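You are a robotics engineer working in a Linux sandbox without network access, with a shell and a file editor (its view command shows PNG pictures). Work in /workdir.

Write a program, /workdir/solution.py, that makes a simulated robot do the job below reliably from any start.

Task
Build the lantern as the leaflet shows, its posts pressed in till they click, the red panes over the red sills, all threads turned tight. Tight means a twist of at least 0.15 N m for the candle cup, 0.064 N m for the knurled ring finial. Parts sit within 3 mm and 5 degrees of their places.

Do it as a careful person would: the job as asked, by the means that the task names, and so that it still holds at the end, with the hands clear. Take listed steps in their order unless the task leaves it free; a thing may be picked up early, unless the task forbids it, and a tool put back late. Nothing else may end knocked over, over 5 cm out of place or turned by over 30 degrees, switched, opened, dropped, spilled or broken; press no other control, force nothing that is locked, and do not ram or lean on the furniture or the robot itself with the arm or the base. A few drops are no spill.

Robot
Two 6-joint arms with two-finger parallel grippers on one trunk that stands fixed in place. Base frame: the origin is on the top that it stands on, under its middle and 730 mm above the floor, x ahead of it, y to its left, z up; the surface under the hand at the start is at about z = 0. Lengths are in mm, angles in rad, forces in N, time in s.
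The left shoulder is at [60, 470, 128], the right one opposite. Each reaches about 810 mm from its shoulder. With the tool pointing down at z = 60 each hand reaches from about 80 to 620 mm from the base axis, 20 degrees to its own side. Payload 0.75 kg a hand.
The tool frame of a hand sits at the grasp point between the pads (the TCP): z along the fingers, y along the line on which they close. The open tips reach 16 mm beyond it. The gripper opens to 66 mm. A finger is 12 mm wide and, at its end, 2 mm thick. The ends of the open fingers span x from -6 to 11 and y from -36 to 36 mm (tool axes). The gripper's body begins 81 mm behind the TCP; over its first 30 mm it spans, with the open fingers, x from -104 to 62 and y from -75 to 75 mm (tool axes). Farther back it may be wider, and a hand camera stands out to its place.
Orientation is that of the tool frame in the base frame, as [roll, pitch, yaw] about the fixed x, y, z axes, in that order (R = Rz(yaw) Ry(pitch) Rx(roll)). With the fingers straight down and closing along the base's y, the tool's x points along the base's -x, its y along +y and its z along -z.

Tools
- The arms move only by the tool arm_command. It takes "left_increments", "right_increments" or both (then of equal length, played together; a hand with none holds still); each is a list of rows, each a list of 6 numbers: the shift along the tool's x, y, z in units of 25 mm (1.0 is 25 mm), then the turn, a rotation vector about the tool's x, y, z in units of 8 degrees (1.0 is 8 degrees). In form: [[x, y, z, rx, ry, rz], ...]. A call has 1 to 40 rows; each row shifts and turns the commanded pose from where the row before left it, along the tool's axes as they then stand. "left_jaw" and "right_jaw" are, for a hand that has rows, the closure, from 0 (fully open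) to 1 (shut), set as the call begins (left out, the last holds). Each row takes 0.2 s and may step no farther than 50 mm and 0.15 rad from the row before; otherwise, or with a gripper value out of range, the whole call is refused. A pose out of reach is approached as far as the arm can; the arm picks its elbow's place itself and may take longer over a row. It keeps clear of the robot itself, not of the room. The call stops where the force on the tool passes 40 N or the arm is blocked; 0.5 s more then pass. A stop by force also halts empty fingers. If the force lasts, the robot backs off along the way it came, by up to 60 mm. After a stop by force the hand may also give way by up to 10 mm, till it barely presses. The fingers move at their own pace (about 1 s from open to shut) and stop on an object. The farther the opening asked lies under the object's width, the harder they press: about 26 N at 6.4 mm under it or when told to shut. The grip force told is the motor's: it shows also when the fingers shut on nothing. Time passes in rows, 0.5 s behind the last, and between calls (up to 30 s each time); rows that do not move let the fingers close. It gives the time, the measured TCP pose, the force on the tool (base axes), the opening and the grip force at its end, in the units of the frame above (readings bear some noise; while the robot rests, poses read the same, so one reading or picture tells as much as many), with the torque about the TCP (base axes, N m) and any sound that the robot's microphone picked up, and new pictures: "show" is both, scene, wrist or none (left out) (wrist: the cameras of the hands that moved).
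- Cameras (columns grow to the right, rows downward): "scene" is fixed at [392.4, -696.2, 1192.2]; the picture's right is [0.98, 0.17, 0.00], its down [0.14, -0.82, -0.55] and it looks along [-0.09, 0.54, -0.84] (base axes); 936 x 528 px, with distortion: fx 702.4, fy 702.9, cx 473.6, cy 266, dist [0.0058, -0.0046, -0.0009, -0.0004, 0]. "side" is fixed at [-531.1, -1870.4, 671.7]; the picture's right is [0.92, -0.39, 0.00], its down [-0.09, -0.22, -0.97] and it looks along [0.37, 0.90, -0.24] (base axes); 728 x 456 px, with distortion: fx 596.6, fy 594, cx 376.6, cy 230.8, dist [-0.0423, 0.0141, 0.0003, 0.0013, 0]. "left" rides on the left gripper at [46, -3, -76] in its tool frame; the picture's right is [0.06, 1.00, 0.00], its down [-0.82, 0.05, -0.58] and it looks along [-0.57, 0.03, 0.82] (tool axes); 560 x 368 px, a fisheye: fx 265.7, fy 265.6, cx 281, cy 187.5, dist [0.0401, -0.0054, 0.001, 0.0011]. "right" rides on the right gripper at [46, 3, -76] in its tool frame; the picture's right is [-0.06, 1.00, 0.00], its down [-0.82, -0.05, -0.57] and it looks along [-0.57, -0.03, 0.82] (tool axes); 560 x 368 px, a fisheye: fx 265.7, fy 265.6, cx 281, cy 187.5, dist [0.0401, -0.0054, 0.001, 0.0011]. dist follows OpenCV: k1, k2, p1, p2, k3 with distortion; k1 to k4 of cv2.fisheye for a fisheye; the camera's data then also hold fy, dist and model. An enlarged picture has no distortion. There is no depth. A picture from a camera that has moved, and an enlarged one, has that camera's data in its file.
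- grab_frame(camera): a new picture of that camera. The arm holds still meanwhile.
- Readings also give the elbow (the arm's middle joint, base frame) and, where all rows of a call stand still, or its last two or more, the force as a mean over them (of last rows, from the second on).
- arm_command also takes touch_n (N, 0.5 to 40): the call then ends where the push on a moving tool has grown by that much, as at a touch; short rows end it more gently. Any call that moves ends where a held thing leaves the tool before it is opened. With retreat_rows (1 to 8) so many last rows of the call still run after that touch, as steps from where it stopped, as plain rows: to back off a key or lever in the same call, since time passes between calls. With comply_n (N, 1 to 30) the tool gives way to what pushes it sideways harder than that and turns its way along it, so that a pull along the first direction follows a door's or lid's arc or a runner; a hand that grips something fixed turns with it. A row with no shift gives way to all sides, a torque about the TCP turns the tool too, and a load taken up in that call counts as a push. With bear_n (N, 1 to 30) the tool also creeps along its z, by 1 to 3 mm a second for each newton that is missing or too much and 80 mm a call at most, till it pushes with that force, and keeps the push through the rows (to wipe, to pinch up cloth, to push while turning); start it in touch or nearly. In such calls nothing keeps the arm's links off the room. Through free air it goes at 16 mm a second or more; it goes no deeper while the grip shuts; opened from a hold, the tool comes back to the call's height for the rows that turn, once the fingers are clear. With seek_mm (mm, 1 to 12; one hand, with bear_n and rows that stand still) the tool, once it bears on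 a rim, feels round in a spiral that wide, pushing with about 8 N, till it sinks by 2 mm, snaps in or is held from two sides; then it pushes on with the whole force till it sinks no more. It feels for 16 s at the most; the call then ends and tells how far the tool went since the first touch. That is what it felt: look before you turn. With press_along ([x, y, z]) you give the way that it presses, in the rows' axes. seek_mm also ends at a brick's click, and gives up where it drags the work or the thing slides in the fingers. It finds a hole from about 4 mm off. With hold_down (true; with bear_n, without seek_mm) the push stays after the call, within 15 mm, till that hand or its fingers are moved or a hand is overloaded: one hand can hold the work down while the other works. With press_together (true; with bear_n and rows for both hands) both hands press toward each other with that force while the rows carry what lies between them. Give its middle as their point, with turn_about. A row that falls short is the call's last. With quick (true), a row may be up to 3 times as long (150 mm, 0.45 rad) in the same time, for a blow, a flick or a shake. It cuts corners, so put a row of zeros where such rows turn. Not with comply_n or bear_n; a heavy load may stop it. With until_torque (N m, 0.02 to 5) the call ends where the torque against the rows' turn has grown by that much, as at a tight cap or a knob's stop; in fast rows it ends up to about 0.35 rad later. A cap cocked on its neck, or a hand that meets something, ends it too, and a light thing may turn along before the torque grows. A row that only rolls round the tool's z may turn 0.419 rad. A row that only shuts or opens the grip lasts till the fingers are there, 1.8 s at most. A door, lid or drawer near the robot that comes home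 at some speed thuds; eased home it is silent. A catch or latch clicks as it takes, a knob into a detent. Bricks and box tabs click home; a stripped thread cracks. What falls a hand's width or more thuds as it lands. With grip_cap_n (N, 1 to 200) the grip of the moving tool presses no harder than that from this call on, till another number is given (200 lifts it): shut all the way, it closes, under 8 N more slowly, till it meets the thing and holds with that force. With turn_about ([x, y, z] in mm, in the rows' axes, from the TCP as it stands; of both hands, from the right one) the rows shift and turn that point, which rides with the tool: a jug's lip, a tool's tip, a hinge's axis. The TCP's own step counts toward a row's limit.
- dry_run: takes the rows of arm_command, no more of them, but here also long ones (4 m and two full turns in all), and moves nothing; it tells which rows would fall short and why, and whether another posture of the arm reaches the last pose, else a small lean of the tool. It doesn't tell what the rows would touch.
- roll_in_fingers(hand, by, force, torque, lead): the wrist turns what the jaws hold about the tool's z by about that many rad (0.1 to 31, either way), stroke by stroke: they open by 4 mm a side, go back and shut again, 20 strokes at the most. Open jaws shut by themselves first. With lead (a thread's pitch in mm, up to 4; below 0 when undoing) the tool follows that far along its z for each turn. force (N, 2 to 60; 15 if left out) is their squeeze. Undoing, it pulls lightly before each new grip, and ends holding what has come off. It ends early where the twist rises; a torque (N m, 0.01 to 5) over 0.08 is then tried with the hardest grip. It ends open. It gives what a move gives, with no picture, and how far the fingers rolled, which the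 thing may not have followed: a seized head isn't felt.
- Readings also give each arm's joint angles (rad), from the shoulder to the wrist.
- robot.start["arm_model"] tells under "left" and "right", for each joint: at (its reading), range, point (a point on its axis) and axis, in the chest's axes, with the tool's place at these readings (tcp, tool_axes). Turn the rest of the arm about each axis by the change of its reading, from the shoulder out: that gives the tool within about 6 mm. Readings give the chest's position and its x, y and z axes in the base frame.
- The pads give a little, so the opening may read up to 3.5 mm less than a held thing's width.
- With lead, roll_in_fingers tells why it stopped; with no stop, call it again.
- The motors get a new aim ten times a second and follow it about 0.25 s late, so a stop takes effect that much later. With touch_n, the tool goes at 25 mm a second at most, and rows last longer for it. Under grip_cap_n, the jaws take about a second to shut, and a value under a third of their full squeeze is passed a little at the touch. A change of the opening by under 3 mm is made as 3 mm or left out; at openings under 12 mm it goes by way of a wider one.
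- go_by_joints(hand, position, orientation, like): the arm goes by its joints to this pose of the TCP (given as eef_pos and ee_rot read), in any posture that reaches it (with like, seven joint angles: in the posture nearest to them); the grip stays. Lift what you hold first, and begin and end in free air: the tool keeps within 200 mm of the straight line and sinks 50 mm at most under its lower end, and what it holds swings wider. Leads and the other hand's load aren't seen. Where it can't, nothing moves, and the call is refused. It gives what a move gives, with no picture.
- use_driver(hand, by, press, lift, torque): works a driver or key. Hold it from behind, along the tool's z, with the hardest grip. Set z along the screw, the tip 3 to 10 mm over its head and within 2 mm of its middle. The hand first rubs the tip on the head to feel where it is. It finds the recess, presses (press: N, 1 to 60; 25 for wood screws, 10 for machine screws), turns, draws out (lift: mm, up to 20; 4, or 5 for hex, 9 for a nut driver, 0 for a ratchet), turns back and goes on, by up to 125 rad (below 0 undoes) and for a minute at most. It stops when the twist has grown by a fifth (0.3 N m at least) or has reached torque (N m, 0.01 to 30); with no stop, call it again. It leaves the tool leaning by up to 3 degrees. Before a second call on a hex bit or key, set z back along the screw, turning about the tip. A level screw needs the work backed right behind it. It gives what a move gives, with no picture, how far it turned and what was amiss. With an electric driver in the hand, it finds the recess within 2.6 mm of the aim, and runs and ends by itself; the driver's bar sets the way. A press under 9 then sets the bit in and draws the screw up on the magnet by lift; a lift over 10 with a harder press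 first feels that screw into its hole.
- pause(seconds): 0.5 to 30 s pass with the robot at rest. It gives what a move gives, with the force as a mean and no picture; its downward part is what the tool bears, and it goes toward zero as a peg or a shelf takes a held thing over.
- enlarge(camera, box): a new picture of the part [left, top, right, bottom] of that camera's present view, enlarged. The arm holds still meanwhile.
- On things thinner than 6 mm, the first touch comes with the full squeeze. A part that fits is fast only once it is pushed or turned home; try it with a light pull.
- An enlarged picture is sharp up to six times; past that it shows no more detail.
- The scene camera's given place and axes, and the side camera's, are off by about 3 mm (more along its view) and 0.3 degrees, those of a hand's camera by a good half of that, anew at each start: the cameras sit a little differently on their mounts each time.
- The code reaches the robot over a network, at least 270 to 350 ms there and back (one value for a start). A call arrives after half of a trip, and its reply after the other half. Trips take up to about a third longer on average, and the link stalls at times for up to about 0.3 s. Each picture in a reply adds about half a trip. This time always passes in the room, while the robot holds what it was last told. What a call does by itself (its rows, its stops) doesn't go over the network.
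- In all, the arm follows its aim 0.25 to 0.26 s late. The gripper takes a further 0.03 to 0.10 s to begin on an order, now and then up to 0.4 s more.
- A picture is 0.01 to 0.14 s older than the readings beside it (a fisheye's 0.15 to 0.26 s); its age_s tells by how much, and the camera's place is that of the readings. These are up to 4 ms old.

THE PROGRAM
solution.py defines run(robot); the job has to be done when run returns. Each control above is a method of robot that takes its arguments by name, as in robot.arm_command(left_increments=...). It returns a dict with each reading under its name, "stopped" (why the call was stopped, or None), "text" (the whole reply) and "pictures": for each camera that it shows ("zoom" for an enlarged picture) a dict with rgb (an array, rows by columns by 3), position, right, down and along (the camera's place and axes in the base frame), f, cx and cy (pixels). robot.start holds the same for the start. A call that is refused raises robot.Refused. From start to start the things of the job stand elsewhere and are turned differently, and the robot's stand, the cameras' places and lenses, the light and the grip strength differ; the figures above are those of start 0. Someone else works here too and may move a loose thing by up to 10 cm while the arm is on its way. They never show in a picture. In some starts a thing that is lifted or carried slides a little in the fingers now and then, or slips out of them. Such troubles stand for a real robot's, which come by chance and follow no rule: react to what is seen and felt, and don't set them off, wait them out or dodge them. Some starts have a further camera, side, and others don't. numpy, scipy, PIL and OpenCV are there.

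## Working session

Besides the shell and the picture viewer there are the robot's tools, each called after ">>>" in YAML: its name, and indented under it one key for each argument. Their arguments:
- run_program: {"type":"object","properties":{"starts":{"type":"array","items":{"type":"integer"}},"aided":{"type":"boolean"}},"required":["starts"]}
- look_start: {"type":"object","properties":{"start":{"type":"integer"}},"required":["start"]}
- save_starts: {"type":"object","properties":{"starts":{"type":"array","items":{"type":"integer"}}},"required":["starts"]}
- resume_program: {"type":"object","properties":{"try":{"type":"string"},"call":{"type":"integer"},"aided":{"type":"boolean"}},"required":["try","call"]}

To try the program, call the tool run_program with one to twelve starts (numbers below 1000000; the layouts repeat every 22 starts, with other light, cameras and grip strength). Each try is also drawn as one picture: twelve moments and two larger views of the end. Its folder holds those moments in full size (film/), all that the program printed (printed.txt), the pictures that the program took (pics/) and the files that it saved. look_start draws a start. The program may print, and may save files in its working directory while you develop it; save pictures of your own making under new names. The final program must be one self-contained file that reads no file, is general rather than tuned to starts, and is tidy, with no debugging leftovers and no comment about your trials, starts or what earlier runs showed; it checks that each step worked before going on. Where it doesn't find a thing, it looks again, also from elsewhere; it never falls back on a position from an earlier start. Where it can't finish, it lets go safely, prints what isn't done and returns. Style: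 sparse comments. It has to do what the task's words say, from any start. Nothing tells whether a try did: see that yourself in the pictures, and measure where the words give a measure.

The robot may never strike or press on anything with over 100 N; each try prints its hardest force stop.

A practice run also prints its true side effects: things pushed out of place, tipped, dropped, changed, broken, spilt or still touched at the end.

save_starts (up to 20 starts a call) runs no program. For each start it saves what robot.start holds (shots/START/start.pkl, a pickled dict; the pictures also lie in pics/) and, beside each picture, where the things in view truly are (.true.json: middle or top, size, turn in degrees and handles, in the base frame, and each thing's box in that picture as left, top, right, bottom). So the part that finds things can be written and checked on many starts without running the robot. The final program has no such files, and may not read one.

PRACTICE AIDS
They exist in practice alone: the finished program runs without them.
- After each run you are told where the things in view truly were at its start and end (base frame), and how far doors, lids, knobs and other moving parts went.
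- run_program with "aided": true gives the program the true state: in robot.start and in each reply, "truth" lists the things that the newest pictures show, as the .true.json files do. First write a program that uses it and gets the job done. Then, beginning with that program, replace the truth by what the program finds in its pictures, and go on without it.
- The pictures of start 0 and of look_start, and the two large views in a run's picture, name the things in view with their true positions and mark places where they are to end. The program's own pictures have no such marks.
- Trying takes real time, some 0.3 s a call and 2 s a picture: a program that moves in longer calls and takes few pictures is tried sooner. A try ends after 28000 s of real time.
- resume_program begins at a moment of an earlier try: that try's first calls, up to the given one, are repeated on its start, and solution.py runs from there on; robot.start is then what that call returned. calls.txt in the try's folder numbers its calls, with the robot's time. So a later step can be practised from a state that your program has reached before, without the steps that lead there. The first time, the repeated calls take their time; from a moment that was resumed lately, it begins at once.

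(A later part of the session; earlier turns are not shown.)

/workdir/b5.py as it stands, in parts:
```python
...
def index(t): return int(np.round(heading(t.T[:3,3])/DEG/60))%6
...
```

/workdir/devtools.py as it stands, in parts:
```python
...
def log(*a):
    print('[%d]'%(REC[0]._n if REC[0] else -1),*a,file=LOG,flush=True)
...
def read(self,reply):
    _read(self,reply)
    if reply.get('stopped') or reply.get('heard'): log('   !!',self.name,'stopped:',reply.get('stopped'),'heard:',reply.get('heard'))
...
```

>>> run_program:
  starts: [0,1,2,3,4,5,6,7,8,9,10,11]
  aided: true

```text
start 0: the program ran to its end; ended at 596 s after 238 calls; force stops 1, the hardest at 40 N; side effects: none; picture: runs/025_start0/film.png
truly, at the start (base frame, mm): red glass pane middle [281.0, -101.0, 60.0], turned -87.0 degrees; brass flower panel middle [286.0, -191.0, 60.0], turned -87.0 degrees; red glass pane middle [356.0, -97.0, 60.0], turned -87.0 degrees; brass flower panel middle [361.0, -187.0, 60.0], turned -87.0 degrees; red glass pane middle [430.0, -92.0, 60.0], turned -87.0 degrees; brass flower panel middle [436.0, -182.0, 60.0], turned -87.0 degrees; pillar candle middle [239.0, -332.0, 23.0], turned -111.0 degrees; crown ring middle [427.0, 286.0, 15.0], turned -87.0 degrees; lantern dome middle [380.0, 527.0, 55.0], turned -167.0 degrees; fluted post middle [235.0, 262.0, 73.0], turned -87.0 degrees; fluted post middle [232.0, 322.0, 73.0], turned -87.0 degrees; fluted post middle [228.0, 381.0, 73.0], turned -87.0 degrees; fluted post middle [300.0, 266.0, 73.0], turned -87.0 degrees; fluted post middle [297.0, 326.0, 73.0], turned -87.0 degrees; fluted post middle [293.0, 385.0, 73.0], turned -87.0 degrees; candle cup middle [90.0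, 333.0, 15.0], turned 16.0 degrees
truly, at the end (base frame, mm): red glass pane middle [280.0, -101.0, 60.0], turned -87.0 degrees; brass flower panel middle [286.0, -191.0, 60.0], turned -87.0 degrees; red glass pane middle [355.0, -97.0, 60.0], turned -87.0 degrees; brass flower panel middle [361.0, -186.0, 60.0], turned -87.0 degrees; red glass pane middle [430.0, -92.0, 60.0], turned -87.0 degrees; brass flower panel middle [436.0, -182.0, 60.0], turned -87.0 degrees; pillar candle middle [239.0, -332.0, 23.0], turned -111.0 degrees; crown ring middle [427.0, 286.0, 15.0], turned -87.0 degrees; lantern dome middle [380.0, 526.0, 54.0], turned -167.0 degrees; fluted post middle [262.0, 116.0, 23.0], turned 159.0 degrees; fluted post middle [302.0, 70.0, 82.0], turned -25.0 degrees; fluted post middle [419.0, 79.0, 82.0], turned -85.0 degrees; fluted post middle [266.0, 179.0, 20.0], turned 160.0 degrees; fluted post middle [414.0, 147.0, 82.0], turned -86.0 degrees; fluted post middle [363.0, 41.0, 82.0], turned -86.0 degrees; candle cup middle [90.0, 333.0, 15.0], turned 16.0 degrees
FAILED ['post'] 6 83:post slipped; 222:post slipped; 233:no way to grip post; 234:no way to grip post; 235:no way to grip post; 236:no way to grip post

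start 1: the program ran to its end; ended at 1638 s after 522 calls; force stops 0; side effects: none; picture: runs/025_start1/film.png
truly, at the start (base frame, mm): red glass pane middle [289.0, -181.0, 60.0], turned -91.0 degrees; brass flower panel middle [288.0, -271.0, 60.0], turned -91.0 degrees; red glass pane middle [364.0, -182.0, 60.0], turned -91.0 degrees; brass flower panel middle [363.0, -272.0, 60.0], turned -91.0 degrees; red glass pane middle [439.0, -183.0, 60.0], turned -91.0 degrees; brass flower panel middle [438.0, -273.0, 60.0], turned -91.0 degrees; pillar candle middle [230.0, -428.0, 18.0], turned 177.0 degrees; crown ring middle [464.0, 194.0, 15.0], turned -91.0 degrees; lantern dome middle [510.0, 395.0, 57.0], turned -47.0 degrees; fluted post middle [271.0, 184.0, 73.0], turned -91.0 degrees; fluted post middle [272.0, 244.0, 73.0], turned -91.0 degrees; fluted post middle [273.0, 304.0, 73.0], turned -91.0 degrees; fluted post middle [336.0, 183.0, 73.0], turned -91.0 degrees; fluted post middle [337.0, 243.0, 73.0], turned -91.0 degrees; fluted post middle [337.0, 303.0, 73.0], turned -91.0 degrees; candle cup middle [256.0, 443.0, 15.0], turned -81.0 degrees
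truly, at the end (base frame, mm): red glass pane middle [289.0, -181.0, 60.0], turned -91.0 degrees; brass flower panel middle [287.0, -271.0, 60.0], turned -91.0 degrees; red glass pane middle [364.0, -182.0, 60.0], turned -91.0 degrees; brass flower panel middle [362.0, -272.0, 60.0], turned -91.0 degrees; red glass pane middle [439.0, -183.0, 60.0], turned -91.0 degrees; brass flower panel middle [437.0, -273.0, 60.0], turned -91.0 degrees; pillar candle middle [230.0, -428.0, 18.0], turned 177.0 degrees; crown ring middle [464.0, 194.0, 15.0], turned -91.0 degrees; lantern dome middle [510.0, 395.0, 57.0], turned -47.0 degrees; fluted post middle [382.0, -50.0, 82.0], turned 151.0 degrees; fluted post middle [290.0, 185.0, 85.0], turned -91.0 degrees; fluted post middle [384.0, 86.0, 82.0], turned -31.0 degrees; fluted post middle [441.0, -17.0, 82.0], turned -151.0 degrees; fluted post middle [323.0, -15.0, 82.0], turned -31.0 degrees; fluted post middle [442.0, 51.0, 82.0], turned -32.0 degrees; candle cup middle [256.0, 443.0, 15.0], turned -81.0 degrees
FAILED ['post'] 7 106:post slipped; 257:post slipped; 445:post is nowhere to be seen; 520:post is nowhere to be seen

start 2: the program ran to its end; ended at 855 s after 373 calls; force stops 16, the hardest at 62 N; side effects: none; picture: runs/025_start2/film.png
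truly, at the start (base frame, mm): red glass pane middle [270.0, -135.0, 60.0], turned -92.0 degrees; brass flower panel middle [266.0, -225.0, 60.0], turned -92.0 degrees; red glass pane middle [345.0, -138.0, 60.0], turned -92.0 degrees; brass flower panel middle [341.0, -228.0, 60.0], turned -92.0 degrees; red glass pane middle [420.0, -141.0, 60.0], turned -92.0 degrees; brass flower panel middle [416.0, -231.0, 60.0], turned -92.0 degrees; pillar candle middle [135.0, -329.0, 18.0], turned 90.0 degrees; crown ring middle [454.0, 236.0, 15.0], turned -92.0 degrees; lantern dome middle [458.0, 479.0, 55.0], turned -13.0 degrees; fluted post middle [261.0, 231.0, 73.0], turned -92.0 degrees; fluted post middle [264.0, 291.0, 73.0], turned -92.0 degrees; fluted post middle [266.0, 351.0, 73.0], turned -92.0 degrees; fluted post middle [326.0, 228.0, 73.0], turned -92.0 degrees; fluted post middle [328.0, 288.0, 73.0], turned -92.0 degrees; fluted post middle [331.0, 348.0, 73.0], turned -92.0 degrees; candle cup middle [216.0, 492.0, 15.0], turned 153.0 degrees
truly, at the end (base frame, mm): red glass pane middle [269.0, -135.0, 60.0], turned -92.0 degrees; brass flower panel middle [265.0, -225.0, 60.0], turned -92.0 degrees; red glass pane middle [344.0, -138.0, 60.0], turned -92.0 degrees; brass flower panel middle [340.0, -228.0, 60.0], turned -92.0 degrees; red glass pane middle [419.0, -141.0, 60.0], turned -92.0 degrees; brass flower panel middle [415.0, -231.0, 60.0], turned -92.0 degrees; pillar candle middle [135.0, -329.0, 18.0], turned 90.0 degrees; crown ring middle [454.0, 236.0, 15.0], turned -92.0 degrees; lantern dome middle [458.0, 480.0, 55.0], turned -13.0 degrees; fluted post middle [371.0, 131.0, 82.0], turned -151.0 degrees; fluted post middle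 [309.0, 31.0, 82.0], turned -32.0 degrees; fluted post middle [427.0, 28.0, 82.0], turned -91.0 degrees; fluted post middle [246.0, 41.0, 20.0], turned -23.0 degrees; fluted post middle [429.0, 96.0, 82.0], turned -91.0 degrees; fluted post middle [367.0, -5.0, 82.0], turned -92.0 degrees; candle cup middle [216.0, 492.0, 15.0], turned 153.0 degrees
FAILED ['post'] 7 84:post slipped; 178:post slipped; 291:post slipped; 304:left arm was stopped in row 6 (left hand; 330:left arm was stopped in row 8 (left hand; 347:left arm was stopped in row 4 (left hand; 353:left arm was stopped in row 3 (left hand

start 3: the program ran to its end; ended at 649 s after 258 calls; force stops 0; side effects: none; picture: runs/025_start3/film.png
truly, at the start (base frame, mm): red glass pane middle [260.0, -203.0, 60.0], turned -98.0 degrees; brass flower panel middle [247.0, -292.0, 60.0], turned -98.0 degrees; red glass pane middle [334.0, -214.0, 60.0], turned -98.0 degrees; brass flower panel middle [322.0, -303.0, 60.0], turned -98.0 degrees; red glass pane middle [408.0, -224.0, 60.0], turned -98.0 degrees; brass flower panel middle [396.0, -313.0, 60.0], turned -98.0 degrees; pillar candle middle [195.0, -441.0, 23.0], turned -121.0 degrees; crown ring middle [480.0, 147.0, 15.0], turned -98.0 degrees; lantern dome middle [547.0, 385.0, 55.0], turned -33.0 degrees; fluted post middle [287.0, 161.0, 73.0], turned -98.0 degrees; fluted post middle [296.0, 221.0, 73.0], turned -98.0 degrees; fluted post middle [304.0, 280.0, 73.0], turned -98.0 degrees; fluted post middle [352.0, 152.0, 73.0], turned -98.0 degrees; fluted post middle [360.0, 212.0, 73.0], turned -98.0 degrees; fluted post middle [368.0, 271.0, 73.0], turned -98.0 degrees; candle cup middle [211.0, 464.0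, 15.0], turned 100.0 degrees
truly, at the end (base frame, mm): red glass pane middle [260.0, -203.0, 60.0], turned -98.0 degrees; brass flower panel middle [247.0, -292.0, 60.0], turned -98.0 degrees; red glass pane middle [334.0, -214.0, 60.0], turned -98.0 degrees; brass flower panel middle [321.0, -303.0, 60.0], turned -98.0 degrees; red glass pane middle [408.0, -224.0, 60.0], turned -98.0 degrees; brass flower panel middle [396.0, -313.0, 60.0], turned -98.0 degrees; pillar candle middle [195.0, -441.0, 23.0], turned -121.0 degrees; crown ring middle [480.0, 147.0, 15.0], turned -98.0 degrees; lantern dome middle [547.0, 386.0, 55.0], turned -33.0 degrees; fluted post middle [433.0, -58.0, 82.0], turned -96.0 degrees; fluted post middle [55.0, 92.0, 10.0], turned -153.0 degrees; fluted post middle [387.0, 50.0, 82.0], turned -35.0 degrees; fluted post middle [370.0, -85.0, 82.0], turned -157.0 degrees; fluted post middle [441.0, 9.0, 82.0], turned -159.0 degrees; fluted post middle [316.0, -44.0, 82.0], turned -98.0 degrees; candle cup middle [211.0, 464.0, 15.0], turned 100.0 degrees
FAILED ['post'] 7 93:post slipped; 184:post slipped; 235:post slipped; 253:no way to grip post; 254:no way to grip post; 255:no way to grip post; 256:no way to grip post

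start 4: the program ran to its end; ended at 1758 s after 764 calls; force stops 0; side effects: none; picture: runs/025_start4/film.png
truly, at the start (base frame, mm): red glass pane middle [250.0, -147.0, 60.0], turned -96.0 degrees; brass flower panel middle [241.0, -236.0, 60.0], turned -96.0 degrees; red glass pane middle [324.0, -154.0, 60.0], turned -96.0 degrees; brass flower panel middle [315.0, -244.0, 60.0], turned -96.0 degrees; red glass pane middle [399.0, -162.0, 60.0], turned -96.0 degrees; brass flower panel middle [390.0, -251.0, 60.0], turned -96.0 degrees; pillar candle middle [111.0, -265.0, 18.0], turned 77.0 degrees; crown ring middle [456.0, 212.0, 15.0], turned -96.0 degrees; lantern dome middle [550.0, 384.0, 57.0], turned 179.0 degrees; fluted post middle [263.0, 219.0, 73.0], turned -96.0 degrees; fluted post middle [268.0, 278.0, 73.0], turned -96.0 degrees; fluted post middle [274.0, 338.0, 73.0], turned -96.0 degrees; fluted post middle [327.0, 212.0, 73.0], turned -96.0 degrees; fluted post middle [333.0, 272.0, 73.0], turned -96.0 degrees; fluted post middle [339.0, 332.0, 73.0], turned -96.0 degrees; candle cup middle [343.0, 455.0, 25.0], turned 95.0 degrees
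truly, at the end (base frame, mm): red glass pane middle [383.0, -7.0, 85.0], turned -158.0 degrees; brass flower panel middle [337.0, 102.0, 85.0], turned -158.0 degrees; red glass pane middle [266.0, -124.0, 31.0], turned -95.0 degrees; brass flower panel middle [267.0, -235.0, 31.0], turned -94.0 degrees; red glass pane middle [302.0, 56.0, 85.0], turned -98.0 degrees; brass flower panel middle [324.0, 1.0, 85.0], turned -38.0 degrees; pillar candle middle [111.0, -265.0, 18.0], turned 77.0 degrees; crown ring middle [456.0, 212.0, 15.0], turned -96.0 degrees; lantern dome middle [550.0, 384.0, 57.0], turned 179.0 degrees; fluted post middle [306.0, 90.0, 82.0], turned 142.0 degrees; fluted post middle [369.0, 115.0, 82.0], turned -38.0 degrees; fluted post middle [414.0, 6.0, 82.0], turned -98.0 degrees; fluted post middle [297.0, 22.0, 82.0], turned -157.0 degrees; fluted post middle [423.0, 74.0, 82.0], turned -100.0 degrees; fluted post middle [351.0, -19.0, 82.0], turned -97.0 degrees; candle cup middle [343.0, 455.0, 25.0], turned 95.0 degrees
FAILED ['red pane', 'brass pane'] 13 83:post slipped; 173:post slipped; 249:right arm was stopped in row 7 (right ha; 279:post slipped; 388:red pane slipped; 410:red pane cannot be seen at its place; 416:red pane cannot be seen at its place; 422:red pane cannot be seen at its place; 447:red pane cannot be seen at its place; 476:red pane cannot be put in as it is held; 478:red pane cannot be put in as it is held; 480:red pane cannot be put in as it is held; 623:brass pane slipped; 693:red pane slipped; 752:no way to grip brass pane; 755:no way to grip brass pane; 758:no way to grip brass pane; 761:no way to grip brass pane; 762:no way to grip brass pane

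start 5: the program ran to its end; ended at 1402 s after 604 calls; force stops 0; side effects: none; picture: runs/025_start5/film.png
truly, at the start (base frame, mm): red glass pane middle [287.0, -147.0, 60.0], turned -92.0 degrees; brass flower panel middle [283.0, -237.0, 60.0], turned -92.0 degrees; red glass pane middle [362.0, -149.0, 60.0], turned -92.0 degrees; brass flower panel middle [358.0, -239.0, 60.0], turned -92.0 degrees; red glass pane middle [437.0, -152.0, 60.0], turned -92.0 degrees; brass flower panel middle [433.0, -242.0, 60.0], turned -92.0 degrees; pillar candle middle [237.0, -250.0, 33.0], turned 3.0 degrees; crown ring middle [470.0, 225.0, 15.0], turned -92.0 degrees; lantern dome middle [383.0, 468.0, 55.0], turned -125.0 degrees; fluted post middle [277.0, 219.0, 73.0], turned -92.0 degrees; fluted post middle [279.0, 279.0, 73.0], turned -92.0 degrees; fluted post middle [282.0, 339.0, 73.0], turned -92.0 degrees; fluted post middle [342.0, 217.0, 73.0], turned -92.0 degrees; fluted post middle [344.0, 277.0, 73.0], turned -92.0 degrees; fluted post middle [347.0, 336.0, 73.0], turned -92.0 degrees; candle cup middle [180.0, 295.0, 15.0], turned 4.0 degrees
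truly, at the end (base frame, mm): red glass pane middle [417.0, 100.0, 85.0], turned -32.0 degrees; brass flower panel middle [242.0, -178.0, 22.0], turned -91.0 degrees; red glass pane middle [335.0, -59.0, 11.0], turned -119.0 degrees; brass flower panel middle [293.0, -170.0, 40.0], turned -93.0 degrees; red glass pane middle [414.0, -1.0, 85.0], turned -151.0 degrees; brass flower panel middle [355.0, 1.0, 85.0], turned -32.0 degrees; pillar candle middle [238.0, -250.0, 33.0], turned 3.0 degrees; crown ring middle [471.0, 225.0, 15.0], turned -92.0 degrees; lantern dome middle [383.0, 468.0, 55.0], turned -125.0 degrees; fluted post middle [446.0, 82.0, 82.0], turned -153.0 degrees; fluted post middle [326.0, 18.0, 82.0], turned -33.0 degrees; fluted post middle [444.0, 14.0, 82.0], turned -92.0 degrees; fluted post middle [388.0, 118.0, 82.0], turned -92.0 degrees; fluted post middle [328.0, 86.0, 82.0], turned -152.0 degrees; fluted post middle [384.0, -18.0, 82.0], turned -93.0 degrees; candle cup middle [180.0, 295.0, 15.0], turned 4.0 degrees
FAILED ['brass pane', 'red pane'] 12 89:post slipped; 213:post slipped; 289:post slipped; 380:brass pane slipped; 469:brass pane slipped; 509:fingers missed brass pane; 527:fingers missed brass pane; 545:fingers missed brass pane; 565:fingers missed brass pane; 581:red pane slipped; 599:no way to grip red pane; 600:no way to grip red pane; 601:no way to grip red pane; 602:no way to grip red pane

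start 6: the program ran to its end; ended at 3058 s after 866 calls; force stops 0; side effects: none; picture: runs/025_start6/film.png
truly, at the start (base frame, mm): red glass pane middle [272.0, -171.0, 60.0], turned -88.0 degrees; brass flower panel middle [275.0, -261.0, 60.0], turned -88.0 degrees; red glass pane middle [347.0, -169.0, 60.0], turned -88.0 degrees; brass flower panel middle [350.0, -259.0, 60.0], turned -88.0 degrees; red glass pane middle [422.0, -166.0, 60.0], turned -88.0 degrees; brass flower panel middle [425.0, -256.0, 60.0], turned -88.0 degrees; pillar candle middle [152.0, -320.0, 18.0], turned 90.0 degrees; crown ring middle [429.0, 212.0, 15.0], turned -88.0 degrees; lantern dome middle [318.0, 447.0, 55.0], turned 126.0 degrees; fluted post middle [237.0, 193.0, 73.0], turned -88.0 degrees; fluted post middle [235.0, 253.0, 73.0], turned -88.0 degrees; fluted post middle [233.0, 312.0, 73.0], turned -88.0 degrees; fluted post middle [302.0, 195.0, 73.0], turned -88.0 degrees; fluted post middle [300.0, 255.0, 73.0], turned -88.0 degrees; fluted post middle [298.0, 315.0, 73.0], turned -88.0 degrees; candle cup middle [143.0, 327.0, 15.0], turned -12.0 degrees
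truly, at the end (base frame, mm): red glass pane middle [272.0, -171.0, 60.0], turned -88.0 degrees; brass flower panel middle [275.0, -261.0, 60.0], turned -88.0 degrees; red glass pane middle [347.0, -169.0, 60.0], turned -88.0 degrees; brass flower panel middle [350.0, -259.0, 60.0], turned -88.0 degrees; red glass pane middle [422.0, -166.0, 60.0], turned -88.0 degrees; brass flower panel middle [425.0, -256.0, 60.0], turned -88.0 degrees; pillar candle middle [152.0, -320.0, 18.0], turned 90.0 degrees; crown ring middle [429.0, 212.0, 15.0], turned -88.0 degrees; lantern dome middle [318.0, 447.0, 55.0], turned 126.0 degrees; fluted post middle [359.0, -36.0, 82.0], turned 152.0 degrees; fluted post middle [299.0, -4.0, 82.0], turned 30.0 degrees; fluted post middle [247.0, 217.0, 32.0], turned 92.0 degrees; fluted post middle [417.0, 0.0, 82.0], turned -29.0 degrees; fluted post middle [276.0, 315.0, 32.0], turned -160.0 degrees; fluted post middle [415.0, 68.0, 82.0], turned -27.0 degrees; candle cup middle [143.0, 327.0, 15.0], turned -12.0 degrees
FAILED ['post'] 6 93:post slipped; 427:left arm was stopped in row 8 (left hand; 532:post slipped; 698:post is nowhere to be seen; 864:post is nowhere to be seen

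start 7: the program ran to its end; ended at 1457 s after 533 calls; force stops 1, the hardest at 40 N; side effects: none; picture: runs/025_start7/film.png
truly, at the start (base frame, mm): red glass pane middle [273.0, -142.0, 60.0], turned -93.0 degrees; brass flower panel middle [268.0, -231.0, 60.0], turned -93.0 degrees; red glass pane middle [348.0, -146.0, 60.0], turned -93.0 degrees; brass flower panel middle [343.0, -236.0, 60.0], turned -93.0 degrees; red glass pane middle [423.0, -150.0, 60.0], turned -93.0 degrees; brass flower panel middle [418.0, -240.0, 60.0], turned -93.0 degrees; pillar candle middle [205.0, -374.0, 23.0], turned 59.0 degrees; crown ring middle [463.0, 227.0, 15.0], turned -93.0 degrees; lantern dome middle [507.0, 455.0, 57.0], turned 92.0 degrees; fluted post middle [270.0, 224.0, 73.0], turned -93.0 degrees; fluted post middle [273.0, 284.0, 73.0], turned -93.0 degrees; fluted post middle [276.0, 344.0, 73.0], turned -93.0 degrees; fluted post middle [335.0, 221.0, 73.0], turned -93.0 degrees; fluted post middle [338.0, 280.0, 73.0], turned -93.0 degrees; fluted post middle [341.0, 340.0, 73.0], turned -93.0 degrees; candle cup middle [220.0, 460.0, 18.0], turned 18.0 degrees
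truly, at the end (base frame, mm): red glass pane middle [272.0, -141.0, 60.0], turned -93.0 degrees; brass flower panel middle [268.0, -231.0, 60.0], turned -93.0 degrees; red glass pane middle [347.0, -146.0, 60.0], turned -93.0 degrees; brass flower panel middle [343.0, -235.0, 60.0], turned -93.0 degrees; red glass pane middle [422.0, -150.0, 60.0], turned -93.0 degrees; brass flower panel middle [417.0, -240.0, 60.0], turned -93.0 degrees; pillar candle middle [205.0, -374.0, 23.0], turned 59.0 degrees; crown ring middle [463.0, 227.0, 15.0], turned -93.0 degrees; lantern dome middle [507.0, 455.0, 57.0], turned 92.0 degrees; fluted post middle [147.0, 80.0, 10.0], turned 12.0 degrees; fluted post middle [393.0, 263.0, 30.0], turned -67.0 degrees; fluted post middle [433.0, 16.0, 82.0], turned -94.0 degrees; fluted post middle [315.0, 24.0, 82.0], turned -153.0 degrees; fluted post middle [437.0, 84.0, 82.0], turned -94.0 degrees; fluted post middle [372.0, -14.0, 82.0], turned -93.0 degrees; candle cup middle [219.0, 460.0, 18.0], turned 18.0 degrees
FAILED ['post'] 6 91:post slipped; 285:left arm was stopped in row 9 (left hand; 343:post slipped; 362:post cannot be seen at its place; 449:post does not go in; 506:post is not where it was; 529:left arm was stopped in row 5 (left hand

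start 8: the program ran to its end; ended at 1845 s after 622 calls; force stops 1, the hardest at 45 N; side effects: none; picture: runs/025_start8/film.png
truly, at the start (base frame, mm): red glass pane middle [303.0, -132.0, 60.0], turned -85.0 degrees; brass flower panel middle [311.0, -222.0, 60.0], turned -85.0 degrees; red glass pane middle [378.0, -126.0, 60.0], turned -85.0 degrees; brass flower panel middle [386.0, -216.0, 60.0], turned -85.0 degrees; red glass pane middle [453.0, -119.0, 60.0], turned -85.0 degrees; brass flower panel middle [460.0, -209.0, 60.0], turned -85.0 degrees; pillar candle middle [190.0, -285.0, 18.0], turned -81.0 degrees; crown ring middle [439.0, 259.0, 15.0], turned -85.0 degrees; lantern dome middle [526.0, 458.0, 53.0], turned 21.0 degrees; fluted post middle [248.0, 229.0, 73.0], turned -85.0 degrees; fluted post middle [243.0, 289.0, 73.0], turned -85.0 degrees; fluted post middle [238.0, 349.0, 73.0], turned -85.0 degrees; fluted post middle [313.0, 235.0, 73.0], turned -85.0 degrees; fluted post middle [308.0, 295.0, 73.0], turned -85.0 degrees; fluted post middle [303.0, 354.0, 73.0], turned -85.0 degrees; candle cup middle [209.0, 506.0, 15.0], turned 30.0 degrees
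truly, at the end (base frame, mm): red glass pane middle [303.0, -133.0, 60.0], turned -85.0 degrees; brass flower panel middle [311.0, -222.0, 60.0], turned -85.0 degrees; red glass pane middle [378.0, -126.0, 60.0], turned -85.0 degrees; brass flower panel middle [385.0, -216.0, 60.0], turned -85.0 degrees; red glass pane middle [452.0, -120.0, 60.0], turned -85.0 degrees; brass flower panel middle [460.0, -209.0, 60.0], turned -85.0 degrees; pillar candle middle [190.0, -285.0, 18.0], turned -81.0 degrees; crown ring middle [439.0, 259.0, 15.0], turned -85.0 degrees; lantern dome middle [525.0, 459.0, 52.0], turned 21.0 degrees; fluted post middle [319.0, 38.0, 82.0], turned -26.0 degrees; fluted post middle [371.0, 144.0, 82.0], turned 32.0 degrees; fluted post middle [180.0, -3.0, 10.0], turned 178.0 degrees; fluted post middle [380.0, 8.0, 82.0], turned -146.0 degrees; fluted post middle [432.0, 114.0, 82.0], turned -146.0 degrees; fluted post middle [437.0, 46.0, 82.0], turned -86.0 degrees; candle cup middle [209.0, 506.0, 15.0], turned 30.0 degrees
FAILED ['post'] 7 102:post slipped; 210:post slipped; 434:post is nowhere to be seen; 515:post is not where it was; 539:post slipped; 615:left arm was stopped in row 1 (left hand; 618:no way to grip post

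start 9: the program ran to its end; ended at 2429 s after 771 calls; force stops 0; side effects: none; picture: runs/025_start9/film.png
truly, at the start (base frame, mm): red glass pane middle [294.0, -136.0, 60.0], turned -87.0 degrees; brass flower panel middle [298.0, -225.0, 60.0], turned -87.0 degrees; red glass pane middle [369.0, -132.0, 60.0], turned -87.0 degrees; brass flower panel middle [373.0, -222.0, 60.0], turned -87.0 degrees; red glass pane middle [443.0, -128.0, 60.0], turned -87.0 degrees; brass flower panel middle [448.0, -218.0, 60.0], turned -87.0 degrees; pillar candle middle [244.0, -224.0, 33.0], turned -90.0 degrees; crown ring middle [445.0, 250.0, 15.0], turned -87.0 degrees; lantern dome middle [482.0, 469.0, 54.0], turned -38.0 degrees; fluted post middle [252.0, 228.0, 73.0], turned -87.0 degrees; fluted post middle [250.0, 288.0, 73.0], turned -87.0 degrees; fluted post middle [247.0, 348.0, 73.0], turned -87.0 degrees; fluted post middle [317.0, 231.0, 73.0], turned -87.0 degrees; fluted post middle [315.0, 291.0, 73.0], turned -87.0 degrees; fluted post middle [312.0, 351.0, 73.0], turned -87.0 degrees; candle cup middle [98.0, 316.0, 15.0], turned 128.0 degrees
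truly, at the end (base frame, mm): red glass pane middle [293.0, -136.0, 60.0], turned -87.0 degrees; brass flower panel middle [297.0, -226.0, 60.0], turned -87.0 degrees; red glass pane middle [367.0, -132.0, 60.0], turned -87.0 degrees; brass flower panel middle [372.0, -222.0, 60.0], turned -87.0 degrees; red glass pane middle [442.0, -128.0, 60.0], turned -87.0 degrees; brass flower panel middle [447.0, -218.0, 60.0], turned -87.0 degrees; pillar candle middle [244.0, -224.0, 33.0], turned -90.0 degrees; crown ring middle [445.0, 250.0, 15.0], turned -87.0 degrees; lantern dome middle [482.0, 470.0, 54.0], turned -39.0 degrees; fluted post middle [318.0, 32.0, 82.0], turned -27.0 degrees; fluted post middle [249.0, 288.0, 73.0], turned -83.0 degrees; fluted post middle [431.0, 107.0, 82.0], turned -26.0 degrees; fluted post middle [436.0, 39.0, 82.0], turned -145.0 degrees; fluted post middle [232.0, 300.0, 32.0], turned 122.0 degrees; fluted post middle [379.0, 1.0, 82.0], turned -86.0 degrees; candle cup middle [98.0, 316.0, 15.0], turned 128.0 degrees
OK [] 6 99:post slipped; 454:post slipped; 548:post cannot be seen at its place; 634:post cannot be seen at its place
increments': rows[:count].tolist()}, **options))
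              ~~~~~~~~~~~~~~~~~~~~~~^^^^^^^^^^^^^^^^^^^^^^^^^^^^^^^^^^^^^^^^^^^^^^^^^^^^^^^^^^^^^^^^^
  File "solution.py", line 2179, in g
    if t-T0>LIMIT: raise TimeoutError('time')
                   ^^^^^^^^^^^^^^^^^^^^^^^^^^
TimeoutError: time

start 10: the program ran to its end; ended at 1444 s after 467 calls; force stops 0; side effects: none; picture: runs/025_start10/film.png
truly, at the start (base frame, mm): red glass pane middle [278.0, -115.0, 60.0], turned -89.0 degrees; brass flower panel middle [281.0, -205.0, 60.0], turned -89.0 degrees; red glass pane middle [353.0, -113.0, 60.0], turned -89.0 degrees; brass flower panel middle [355.0, -203.0, 60.0], turned -89.0 degrees; red glass pane middle [428.0, -111.0, 60.0], turned -89.0 degrees; brass flower panel middle [430.0, -201.0, 60.0], turned -89.0 degrees; pillar candle middle [266.0, -320.0, 33.0], turned 81.0 degrees; crown ring middle [439.0, 267.0, 15.0], turned -89.0 degrees; lantern dome middle [461.0, 520.0, 54.0], turned 7.0 degrees; fluted post middle [246.0, 250.0, 73.0], turned -89.0 degrees; fluted post middle [245.0, 310.0, 73.0], turned -89.0 degrees; fluted post middle [244.0, 370.0, 73.0], turned -89.0 degrees; fluted post middle [311.0, 251.0, 73.0], turned -89.0 degrees; fluted post middle [310.0, 311.0, 73.0], turned -89.0 degrees; fluted post middle [309.0, 371.0, 73.0], turned -89.0 degrees; candle cup middle [228.0, 446.0, 25.0], turned -9.0 degrees
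truly, at the end (base frame, mm): red glass pane middle [278.0, -115.0, 60.0], turned -89.0 degrees; brass flower panel middle [280.0, -205.0, 60.0], turned -89.0 degrees; red glass pane middle [353.0, -113.0, 60.0], turned -89.0 degrees; brass flower panel middle [355.0, -203.0, 60.0], turned -89.0 degrees; red glass pane middle [428.0, -111.0, 60.0], turned -89.0 degrees; brass flower panel middle [430.0, -201.0, 60.0], turned -89.0 degrees; pillar candle middle [266.0, -320.0, 33.0], turned 81.0 degrees; crown ring middle [439.0, 267.0, 15.0], turned -89.0 degrees; lantern dome middle [461.0, 520.0, 54.0], turned 7.0 degrees; fluted post middle [363.0, 157.0, 82.0], turned -28.0 degrees; fluted post middle [293.0, 268.0, 85.0], turned -89.0 degrees; fluted post middle [425.0, 58.0, 82.0], turned -88.0 degrees; fluted post middle [423.0, 126.0, 82.0], turned -88.0 degrees; fluted post middle [307.0, 53.0, 82.0], turned -86.0 degrees; fluted post middle [367.0, 21.0, 82.0], turned -87.0 degrees; candle cup middle [228.0, 446.0, 25.0], turned -9.0 degrees
FAILED ['post'] 7 93:post slipped; 191:post slipped; 384:post is nowhere to be seen; 465:post is nowhere to be seen

start 11: the program ran to its end; ended at 1346 s after 526 calls; force stops 0; side effects: none; picture: runs/025_start11/film.png
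truly, at the start (base frame, mm): red glass pane middle [229.0, -168.0, 60.0], turned -92.0 degrees; brass flower panel middle [226.0, -258.0, 60.0], turned -92.0 degrees; red glass pane middle [303.0, -170.0, 60.0], turned -92.0 degrees; brass flower panel middle [301.0, -260.0, 60.0], turned -92.0 degrees; red glass pane middle [378.0, -172.0, 60.0], turned -92.0 degrees; brass flower panel middle [376.0, -262.0, 60.0], turned -92.0 degrees; pillar candle middle [112.0, -217.0, 18.0], turned -91.0 degrees; crown ring middle [408.0, 205.0, 15.0], turned -92.0 degrees; lantern dome middle [465.0, 409.0, 56.0], turned -87.0 degrees; fluted post middle [215.0, 197.0, 73.0], turned -92.0 degrees; fluted post middle [216.0, 257.0, 73.0], turned -92.0 degrees; fluted post middle [218.0, 317.0, 73.0], turned -92.0 degrees; fluted post middle [280.0, 195.0, 73.0], turned -92.0 degrees; fluted post middle [281.0, 255.0, 73.0], turned -92.0 degrees; fluted post middle [283.0, 315.0, 73.0], turned -92.0 degrees; candle cup middle [154.0, 360.0, 15.0], turned 88.0 degrees
truly, at the end (base frame, mm): red glass pane middle [228.0, -168.0, 60.0], turned -92.0 degrees; brass flower panel middle [226.0, -258.0, 60.0], turned -92.0 degrees; red glass pane middle [303.0, -170.0, 60.0], turned -92.0 degrees; brass flower panel middle [301.0, -260.0, 60.0], turned -92.0 degrees; red glass pane middle [378.0, -172.0, 60.0], turned -92.0 degrees; brass flower panel middle [376.0, -262.0, 60.0], turned -92.0 degrees; pillar candle middle [112.0, -217.0, 18.0], turned -91.0 degrees; crown ring middle [408.0, 205.0, 15.0], turned -92.0 degrees; lantern dome middle [467.0, 412.0, 55.0], turned -87.0 degrees; fluted post middle [266.0, -1.0, 82.0], turned 150.0 degrees; fluted post middle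 [266.0, 70.0, 86.0], turned -90.0 degrees; fluted post middle [326.0, 101.0, 82.0], turned -30.0 degrees; fluted post middle [384.0, 66.0, 82.0], turned -150.0 degrees; fluted post middle [325.0, -35.0, 82.0], turned -30.0 degrees; fluted post middle [384.0, -2.0, 82.0], turned -30.0 degrees; candle cup middle [154.0, 360.0, 15.0], turned 88.0 degrees
FAILED ['post'] 7 98:post slipped; 194:left arm was stopped in row 7 (left hand; 212:post slipped; 363:post is not where it was; 394:post slipped; 483:post has not clicked; 518:post has not clicked; 522:post has left its place
```

```bash
cd /workdir; cat o1.txt | tail -n +6 | grep -c TROUBLE; wc -l o1.txt; cat lv.sh; for s in 0 1 2 3 4 5 6 7 8 9 10 11; do echo "== $s"; grep -E "DROP|=take|trouble in mount|> lay_out|> search|CHECKPOINT|=sight_in.*False" runs/025_start$s/log.txt | awk '/DROP/{p=1} p{print} /CHECKPOINT/{p=0}' | sed -E 's/ hold.*//; s/ cpu.*//; s/trouble in mount//; s/  +/ /g; s/stopped in row.*: /STOP /' | cut -c1-70 | tr '\n' ';'; echo; done
```

```text
0
22 o1.txt
#!/bin/bash
# lv.sh RUN a b [pattern]
d=$(ls -d runs/$1* | head -1)
awk -v a=$2 -v b=$3 'match($0,/^\[[0-9]+\]/){n=substr($0,2,RLENGTH-2)+0} n>=a&&n<=b' $d/log.txt | grep -E "${4:-.}" | grep -v "> travel" | sed -E 's/ sd \[.*//; s/  +/ /g; s/\[ /[/g; s/\. / /g; s/\.\]/]/g' | cut -c1-170
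== 0
[80] DROP post 25 [297. 267. 109.];[83] ! the post slipped;[89] =sight_in post False False;[89] > search ;[113] =take post left lean 20 w 17.7;[182] CHECKPOINT post;[219] DROP post 60 [232. 260. 106.];[222] ! the post slipped;[226] > search ;[233] > lay_out post ;[233] ! no way to grip the post;[234] > lay_out post ;[234] ! no way to grip the post;[235] > lay_out post ;[235] ! no way to grip the post;[236] > lay_out post ;[236] ! no way to grip the post;
== 1
[103] DROP post 25 [331. 305. 107.];[106] ! the post slipped;[110] > search ;[173] =take post left lean 20 w 17.6;[212] CHECKPOINT post;[254] DROP post 60 [264. 246. 107.];[257] ! the post slipped;[261] > search ;[344] =take post left lean 30 w 17.6;[376] CHECKPOINT post;
== 2
[81] DROP post 25 [325. 231. 106.];[84] ! the post slipped;[90] =sight_in post False False;[90] > search ;[104] =take post left lean 20 w 17.6;[133] CHECKPOINT post;[175] DROP post 25 [259. 232. 108.];[178] ! the post slipped;[184] =sight_in post False False;[184] > search ;[237] =take post left lean 20 w 17.6;[259] CHECKPOINT post;[288] DROP post 0 [151. -60. 86.];[291] ! the post slipped;[304] ! the left arm was STOP the force on the tool passed its limit a;[330] ! the left arm was STOP the force on the tool passed its limit a;[347] ! the left arm was STOP the force on the tool passed its limit a;[353] ! the left arm was STOP the force on the tool passed its limit a;
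== 3
[90] DROP post 0 [357. 211. 106.];[93] ! the post slipped;[106] =take post left lean 20 w 17.6;[141] CHECKPOINT post;[181] DROP post 0 [304. 279. 107.];[184] ! the post slipped;[198] =take post left lean 20 w 17.6;[221] CHECKPOINT post;[232] DROP post 60 [294. 218. 107.];[235] ! the post slipped;[239] > search ;[253] > lay_out post ;[253] ! no way to grip the post;[254] > lay_out post ;[254] ! no way to grip the post;[255] > lay_out post ;[255] ! no way to grip the post;[256] > lay_out post ;[256] ! no way to grip the post;
== 4
[80] DROP post 25 [333. 265. 107.];[83] ! the post slipped;[89] =sight_in post False False;[89] > search ;[103] =take post left lean 20 w 17.5;[127] CHECKPOINT post;[170] DROP post 25 [263. 212. 107.];[173] ! the post slipped;[179] =sight_in post False False;[179] > search ;[194] =take post left lean 20 w 17.5;[215] CHECKPOINT post;[276] DROP post 60 [154. -75. 29.];[279] ! the post slipped;[283] > search ;[297] =take post right lean 50 w 17.8;[340] CHECKPOINT post;[385] DROP red pane 0 [ 249. -155. 107.];[388] ! the red pane slipped;[404] =take red pane left lean 40 w 1.0;[410] ! the red pane cannot be seen at its place;[416] ! the red pane cannot be seen at its place;[422] ! the red pane cannot be seen at its place;[447] ! the red pane cannot be seen at its place;[476] CHECKPOINT red pane;[620] DROP brass pane 25 [ 315. -252. 103.];[623] ! the brass pane slipped;[629] =sight_in brass pane False False;[629] > search ;[656] =take brass pane right lean 50 w 1.0;[680] CHECKPOINT brass pane;[690] DROP red pane 25 [ 326. -164. 103.];[693] ! the red pane slipped;[699] =sight_in red pane False False;[699] > search ;[727] =take red pane right lean 30 w 1.0;[752] CHECKPOINT red pane;
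== 5
[86] DROP post 25 [344. 274. 107.];[89] ! the post slipped;[95] =sight_in post False False;[95] > search ;[123] =take post left lean 20 w 17.6;[165] CHECKPOINT post;[210] DROP post 25 [362. 253. 108.];[213] ! the post slipped;[219] =sight_in post False False;[219] > search ;[233] =take post left lean 20 w 17.6;[256] CHECKPOINT post;[286] DROP post 60 [183. -0. 87.];[289] ! the post slipped;[293] > search ;[309] =take post left lean 20 w 17.6;[331] CHECKPOINT post;[377] DROP brass pane 60 [ 281. -241. 104.];[380] ! the brass pane slipped;[386] > search ;[401] =take brass pane right lean 20 w 56.9;[422] CHECKPOINT brass pane;[466] DROP brass pane 60 [ 356. -241. 98.];[469] ! the brass pane slipped;[473] > search ;[509] ! the fingers missed the brass pane;[512] > search ;[527] ! the fingers missed the brass pane;[530] > search ;[545] ! the fingers missed the brass pane;[548] > search ;[565] ! the fingers missed the brass pane;[569] CHECKPOINT brass pane;[578] DROP red pane 60 [ 365. -153. 106.];[581] ! the red pane slipped;[587] > search ;[599] ! no way to grip the red pane;[600] ! no way to grip the red pane;[601] ! no way to grip the red pane;[602] ! no way to grip the red pane;
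== 6
[90] DROP post 0 [300. 254. 106.];[93] ! the post slipped;[99] =sight_in post False False;[99] > search ;[186] =take post left lean 20 w 17.4;[211] CHECKPOINT post;[529] DROP post 25 [232. 312. 109.];[532] ! the post slipped;[540] =sight_in post False False;[540] > search ;[616] =sight_in post False False;[616] > search ;[698] ! the post is nowhere to be seen;[703] =sight_in post False False;[703] > search ;[791] =sight_in post False False;[791] > search ;[864] ! the post is nowhere to be seen;
== 7
[88] DROP post 60 [268. 284. 106.];[91] ! the post slipped;[95] > search ;[174] =take post left lean 20 w 17.6;[198] CHECKPOINT post;[340] DROP post 0 [264. 221. 107.];[343] ! the post slipped;[362] ! the post cannot be seen at its place;[449] ! the post does not go in;[506] ! the post is not where it was;[509] > search ;[528] =take post left lean 60 w 17.6;[529] ! the left arm was STOP the held thing left the tool; the comman;
== 8
[99] DROP post 60 [309. 296. 107.];[102] ! the post slipped;[106] > search ;[131] =take post left lean 20 w 17.4;[164] CHECKPOINT post;[207] DROP post 0 [240. 351. 109.];[210] ! the post slipped;[216] =sight_in post False False;[216] > search ;[316] =take post left lean 20 w 17.4;[338] CHECKPOINT post;[536] DROP post 25 [184. 51. 33.];[539] ! the post slipped;[543] > search ;[586] > lay_out post ;[597] =take post left lean 90 w 17.1;[615] ! the left arm was STOP the force on the tool passed its limit a;[618] > lay_out post ;[618] ! no way to grip the post;
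== 9
[96] DROP post 0 [311. 293. 107.];[99] ! the post slipped;[105] =sight_in post False False;[105] > search ;[200] =take post left lean 20 w 17.7;[236] CHECKPOINT post;[451] DROP post 25 [248. 289. 111.];[454] ! the post slipped;[460] =sight_in post False False;[460] > search ;[548] ! the post cannot be seen at its place;[552] =sight_in post False False;[552] > search ;[634] ! the post cannot be seen at its place;[710] =sight_in post False False;[710] > search ;
== 10
[90] DROP post 60 [311. 253. 107.];[93] ! the post slipped;[97] > search ;[121] =take post left lean 20 w 17.4;[146] CHECKPOINT post;[188] DROP post 60 [246. 311. 109.];[191] ! the post slipped;[195] > search ;[275] =take post left lean 20 w 17.4;[297] CHECKPOINT post;
== 11
[95] DROP post 25 [278. 196. 104.];[98] ! the post slipped;[104] =sight_in post False False;[104] > search ;[118] =take post left lean 20 w 17.6;[150] CHECKPOINT post;[209] DROP post 60 [217. 257. 109.];[212] ! the post slipped;[216] > search ;[310] =take post left lean 30 w 17.6;[338] CHECKPOINT post;[391] DROP post 60 [173. 108. 43.];[394] ! the post slipped;[398] > search ;[404] > lay_out post ;[417] =take post left lean 90 w 17.2;[437] =take post left lean 50 w 17.2;[483] ! the post has not clicked;[518] ! the post has not clicked;[522] =sight_in post False [ 0.2 -2.6 -1.1 -0.3 -0.5 -1.8];[522] ! the post has left its place;
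```

```bash
cd /workdir && cat > t15.py <<'E'
import re,sys,ast
for s in range(12):
    L=open(f'runs/025_start{s}/log.txt').read().split('\n'); prev=[]
    for l in L:
        if ' DROP ' in l: d=l
        if ' TRUTH ' in l:
            T=ast.literal_eval(l[l.index('TRUTH')+6:])
            odd=[(t[1],t[2]) for t in T if (t[2] or 0)>4 or t[1][2] not in (72,73,82,83,60) and not (t[1][2]==85 and 'post' not in t[0])]
            new=[o for o in odd if all(max(abs(a-b) for a,b in zip(o[0],p[0]))>3 for p in prev)]; prev=odd
            print(s,d,'->',new,len(T))
E
python t15.py; cat runv.py; cat rp.py; cat lg.py
```

```text
0 [80] DROP post 25 [297. 267. 109.] -> [([296.0, 179.0, 33.0], 76)] 6
0 [219] DROP post 60 [232. 260. 106.] -> [([262.0, 116.0, 23.0], 93), ([266.0, 179.0, 20.0], 91)] 6
1 [103] DROP post 25 [331. 305. 107.] -> [([354.0, 278.0, 85.0], 0)] 6
1 [254] DROP post 60 [264. 246. 107.] -> [([290.0, 185.0, 85.0], 0)] 6
2 [81] DROP post 25 [325. 231. 106.] -> [([421.0, 216.0, 26.0], 97)] 6
2 [175] DROP post 25 [259. 232. 108.] -> [([281.0, 210.0, 85.0], 0)] 6
2 [288] DROP post 0 [151. -60.  86.] -> [([154.0, -59.0, 63.0], 0)] 6
3 [90] DROP post 0 [357. 211. 106.] -> [] 6
3 [181] DROP post 0 [304. 279. 107.] -> [] 6
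3 [232] DROP post 60 [294. 218. 107.] -> [([55.0, 92.0, 10.0], 91)] 6
4 [80] DROP post 25 [333. 265. 107.] -> [([351.0, 252.0, 85.0], 0)] 6
4 [170] DROP post 25 [263. 212. 107.] -> [([264.0, 123.0, 20.0], 91)] 6
4 [276] DROP post 60 [154. -75.  29.] -> [([207.0, -22.0, 20.0], 91)] 6
4 [385] DROP red pane 0 [ 249. -155.  107.] -> [([247.0, -160.0, 67.0], 22)] 6
4 [620] DROP brass pane 25 [ 315. -252.  103.] -> [([279.0, -236.0, 60.0], 53)] 6
4 [690] DROP red pane 25 [ 326. -164.  103.] -> [([266.0, -124.0, 31.0], 90), ([267.0, -235.0, 31.0], 90)] 6
5 [86] DROP post 25 [344. 274. 107.] -> [([362.0, 256.0, 85.0], 0)] 6
5 [210] DROP post 25 [362. 253. 108.] -> [([438.0, 224.0, 26.0], 97)] 6
5 [286] DROP post 60 [183.  -0.  87.] -> [] 6
5 [377] DROP brass pane 60 [ 281. -241.  104.] -> [([249.0, -178.0, 25.0], 110)] 6
5 [466] DROP brass pane 60 [ 356. -241.   98.] -> [([242.0, -178.0, 22.0], 110), ([293.0, -170.0, 40.0], 80)] 6
5 [578] DROP red pane 60 [ 365. -153.  106.] -> [([335.0, -59.0, 11.0], 90)] 6
6 [90] DROP post 0 [300. 254. 106.] -> [([277.0, 315.0, 32.0], 91)] 6
6 [529] DROP post 25 [232. 312. 109.] -> [([244.0, 288.0, 85.0], 0)] 6
7 [88] DROP post 60 [268. 284. 106.] -> [([320.0, 245.0, 85.0], 0)] 6
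7 [340] DROP post 0 [264. 221. 107.] -> [([274.0, 222.0, 85.0], 0), ([386.0, 275.0, 27.0], 99)] 6
8 [99] DROP post 60 [309. 296. 107.] -> [([331.0, 236.0, 85.0], 0)] 6
8 [207] DROP post 0 [240. 351. 109.] -> [([176.0, 336.0, 22.0], 104)] 6
8 [536] DROP post 25 [184.  51.  33.] -> [([199.0, 69.0, 10.0], 91)] 6
9 [96] DROP post 0 [311. 293. 107.] -> [([255.0, 264.0, 32.0], 91)] 6
9 [451] DROP post 25 [248. 289. 111.] -> [([269.0, 267.0, 104.0], 1)] 6
10 [90] DROP post 60 [311. 253. 107.] -> [] 6
10 [188] DROP post 60 [246. 311. 109.] -> [([293.0, 268.0, 85.0], 0)] 6
11 [95] DROP post 25 [278. 196. 104.] -> [([295.0, 172.0, 85.0], 0)] 6
11 [209] DROP post 60 [217. 257. 109.] -> [([268.0, 218.0, 85.0], 0)] 6
11 [391] DROP post 60 [173. 108.  43.] -> [([234.0, 119.0, 23.0], 93)] 6
from dev import *
def views(run):
    L={e['n']:e for e in load(run)}; V,F=pickle.load(open(rundir(run)+'/fits.pkl','rb')); out={}
    for n,T,bl,th in V:
        v=View(pic(L[n])); v.T=T; v.blockers=[(eval(s),U,m) for s,U,m in bl]; v.n=n; v.zoom=L[n]['name']=='enlarge'; v.cam=L[n]['kw']['camera']
        v.things=[]
        for name,s,U,firm,placed in th:
            t=Thing(name,eval(s),U,None,firm); t.placed=placed; v.things.append(t)
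        v.fits=[(eval(s),U,sc) for m,_,s,U,sc in F if m==n]; out[n]=v
    return out
def show(run,ns=None,cols=3,w=560,plain=False,out='v/a.png',kit=True):
    V=views(run); ims=[]; ns=[n for n in (ns or V) if n in V]
    for n in ns:
        v=V[n]; k=w/v.size[0]
        if plain: im=v.rgb[...,::-1].copy()
        else:
            fs=[(s,U) for s,U,_ in v.fits]; known=[(t.shape,t.T) for t in v.things if not any(t.shape is s and norm(t.T[:3,3]-U[:3,3])<30 for s,U in fs)]
            im=draw(v,known if kit else [],fs,k,step=7,col=(0,255,0))
            for s,U in fs:
                P,D,_=outline(v,s,U,known,4)
                for p in (v.project(P)+.5)*k-.5: cv2.circle(im,(int(p[0]*16),int(p[1]*16)),10,(255,0,255),-1,cv2.LINE_AA,4)
        ims.append(im)
    mont(out,ims,cols,w,labels=ns)
if __name__=='__main__':
    a=sys.argv; show(a[1],eval(a[2]) if len(a)>2 else None,**(eval('dict(%s)'%a[3]) if len(a)>3 else {}))
from dev import *
class Replay:
    class Refused(Exception): pass
    def __init__(s,run,n,end): s.L={e['n']:e for e in load(run)}; s.n=n; s.end=end; s.start=None
    def __getattr__(s,name):
        def g(**kw):
            s.n+=1; e=s.L[s.n]
            if s.n>s.end or e['name']!=name or (name=='arm_command' and [k for k in kw if 'incr' in k]!=[k for k in e['kw'] if 'incr' in k]): raise SystemExit('stop at %d: %s vs %s'%(s.n,name,e['name']))
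            r=dict(e['r'])
            if r.get('pictures'): r['pictures']={c:pic(e,c) for c in r['pictures']}
            return r
        return g
def replay(run,n,end):
    j=restore(run,n); R=j.robot=Replay(run,n,end)
    for a in j.arms: a.robot=R
    j.sort_sills=lambda:None
    return j,R,list(j.steps())[j.done]
import pickle,cv2,numpy as np,glob
def rundir(run): return sorted(glob.glob(f'/workdir/runs/{run}*'),key=len)[0]
def load(run):
    f=rundir(run)+'/log.pkl'
    out=[]
    with open(f,'rb') as h:
        while True:
            try: out.append(pickle.load(h))
            except EOFError: break
    return out
def pic(e,c=None):
    ps=e['r']['pictures']; p=dict(ps[c or list(ps)[0]])
    p['rgb']=cv2.imdecode(np.frombuffer(p['rgb'],np.uint8),1)[...,::-1].copy(); return p
```

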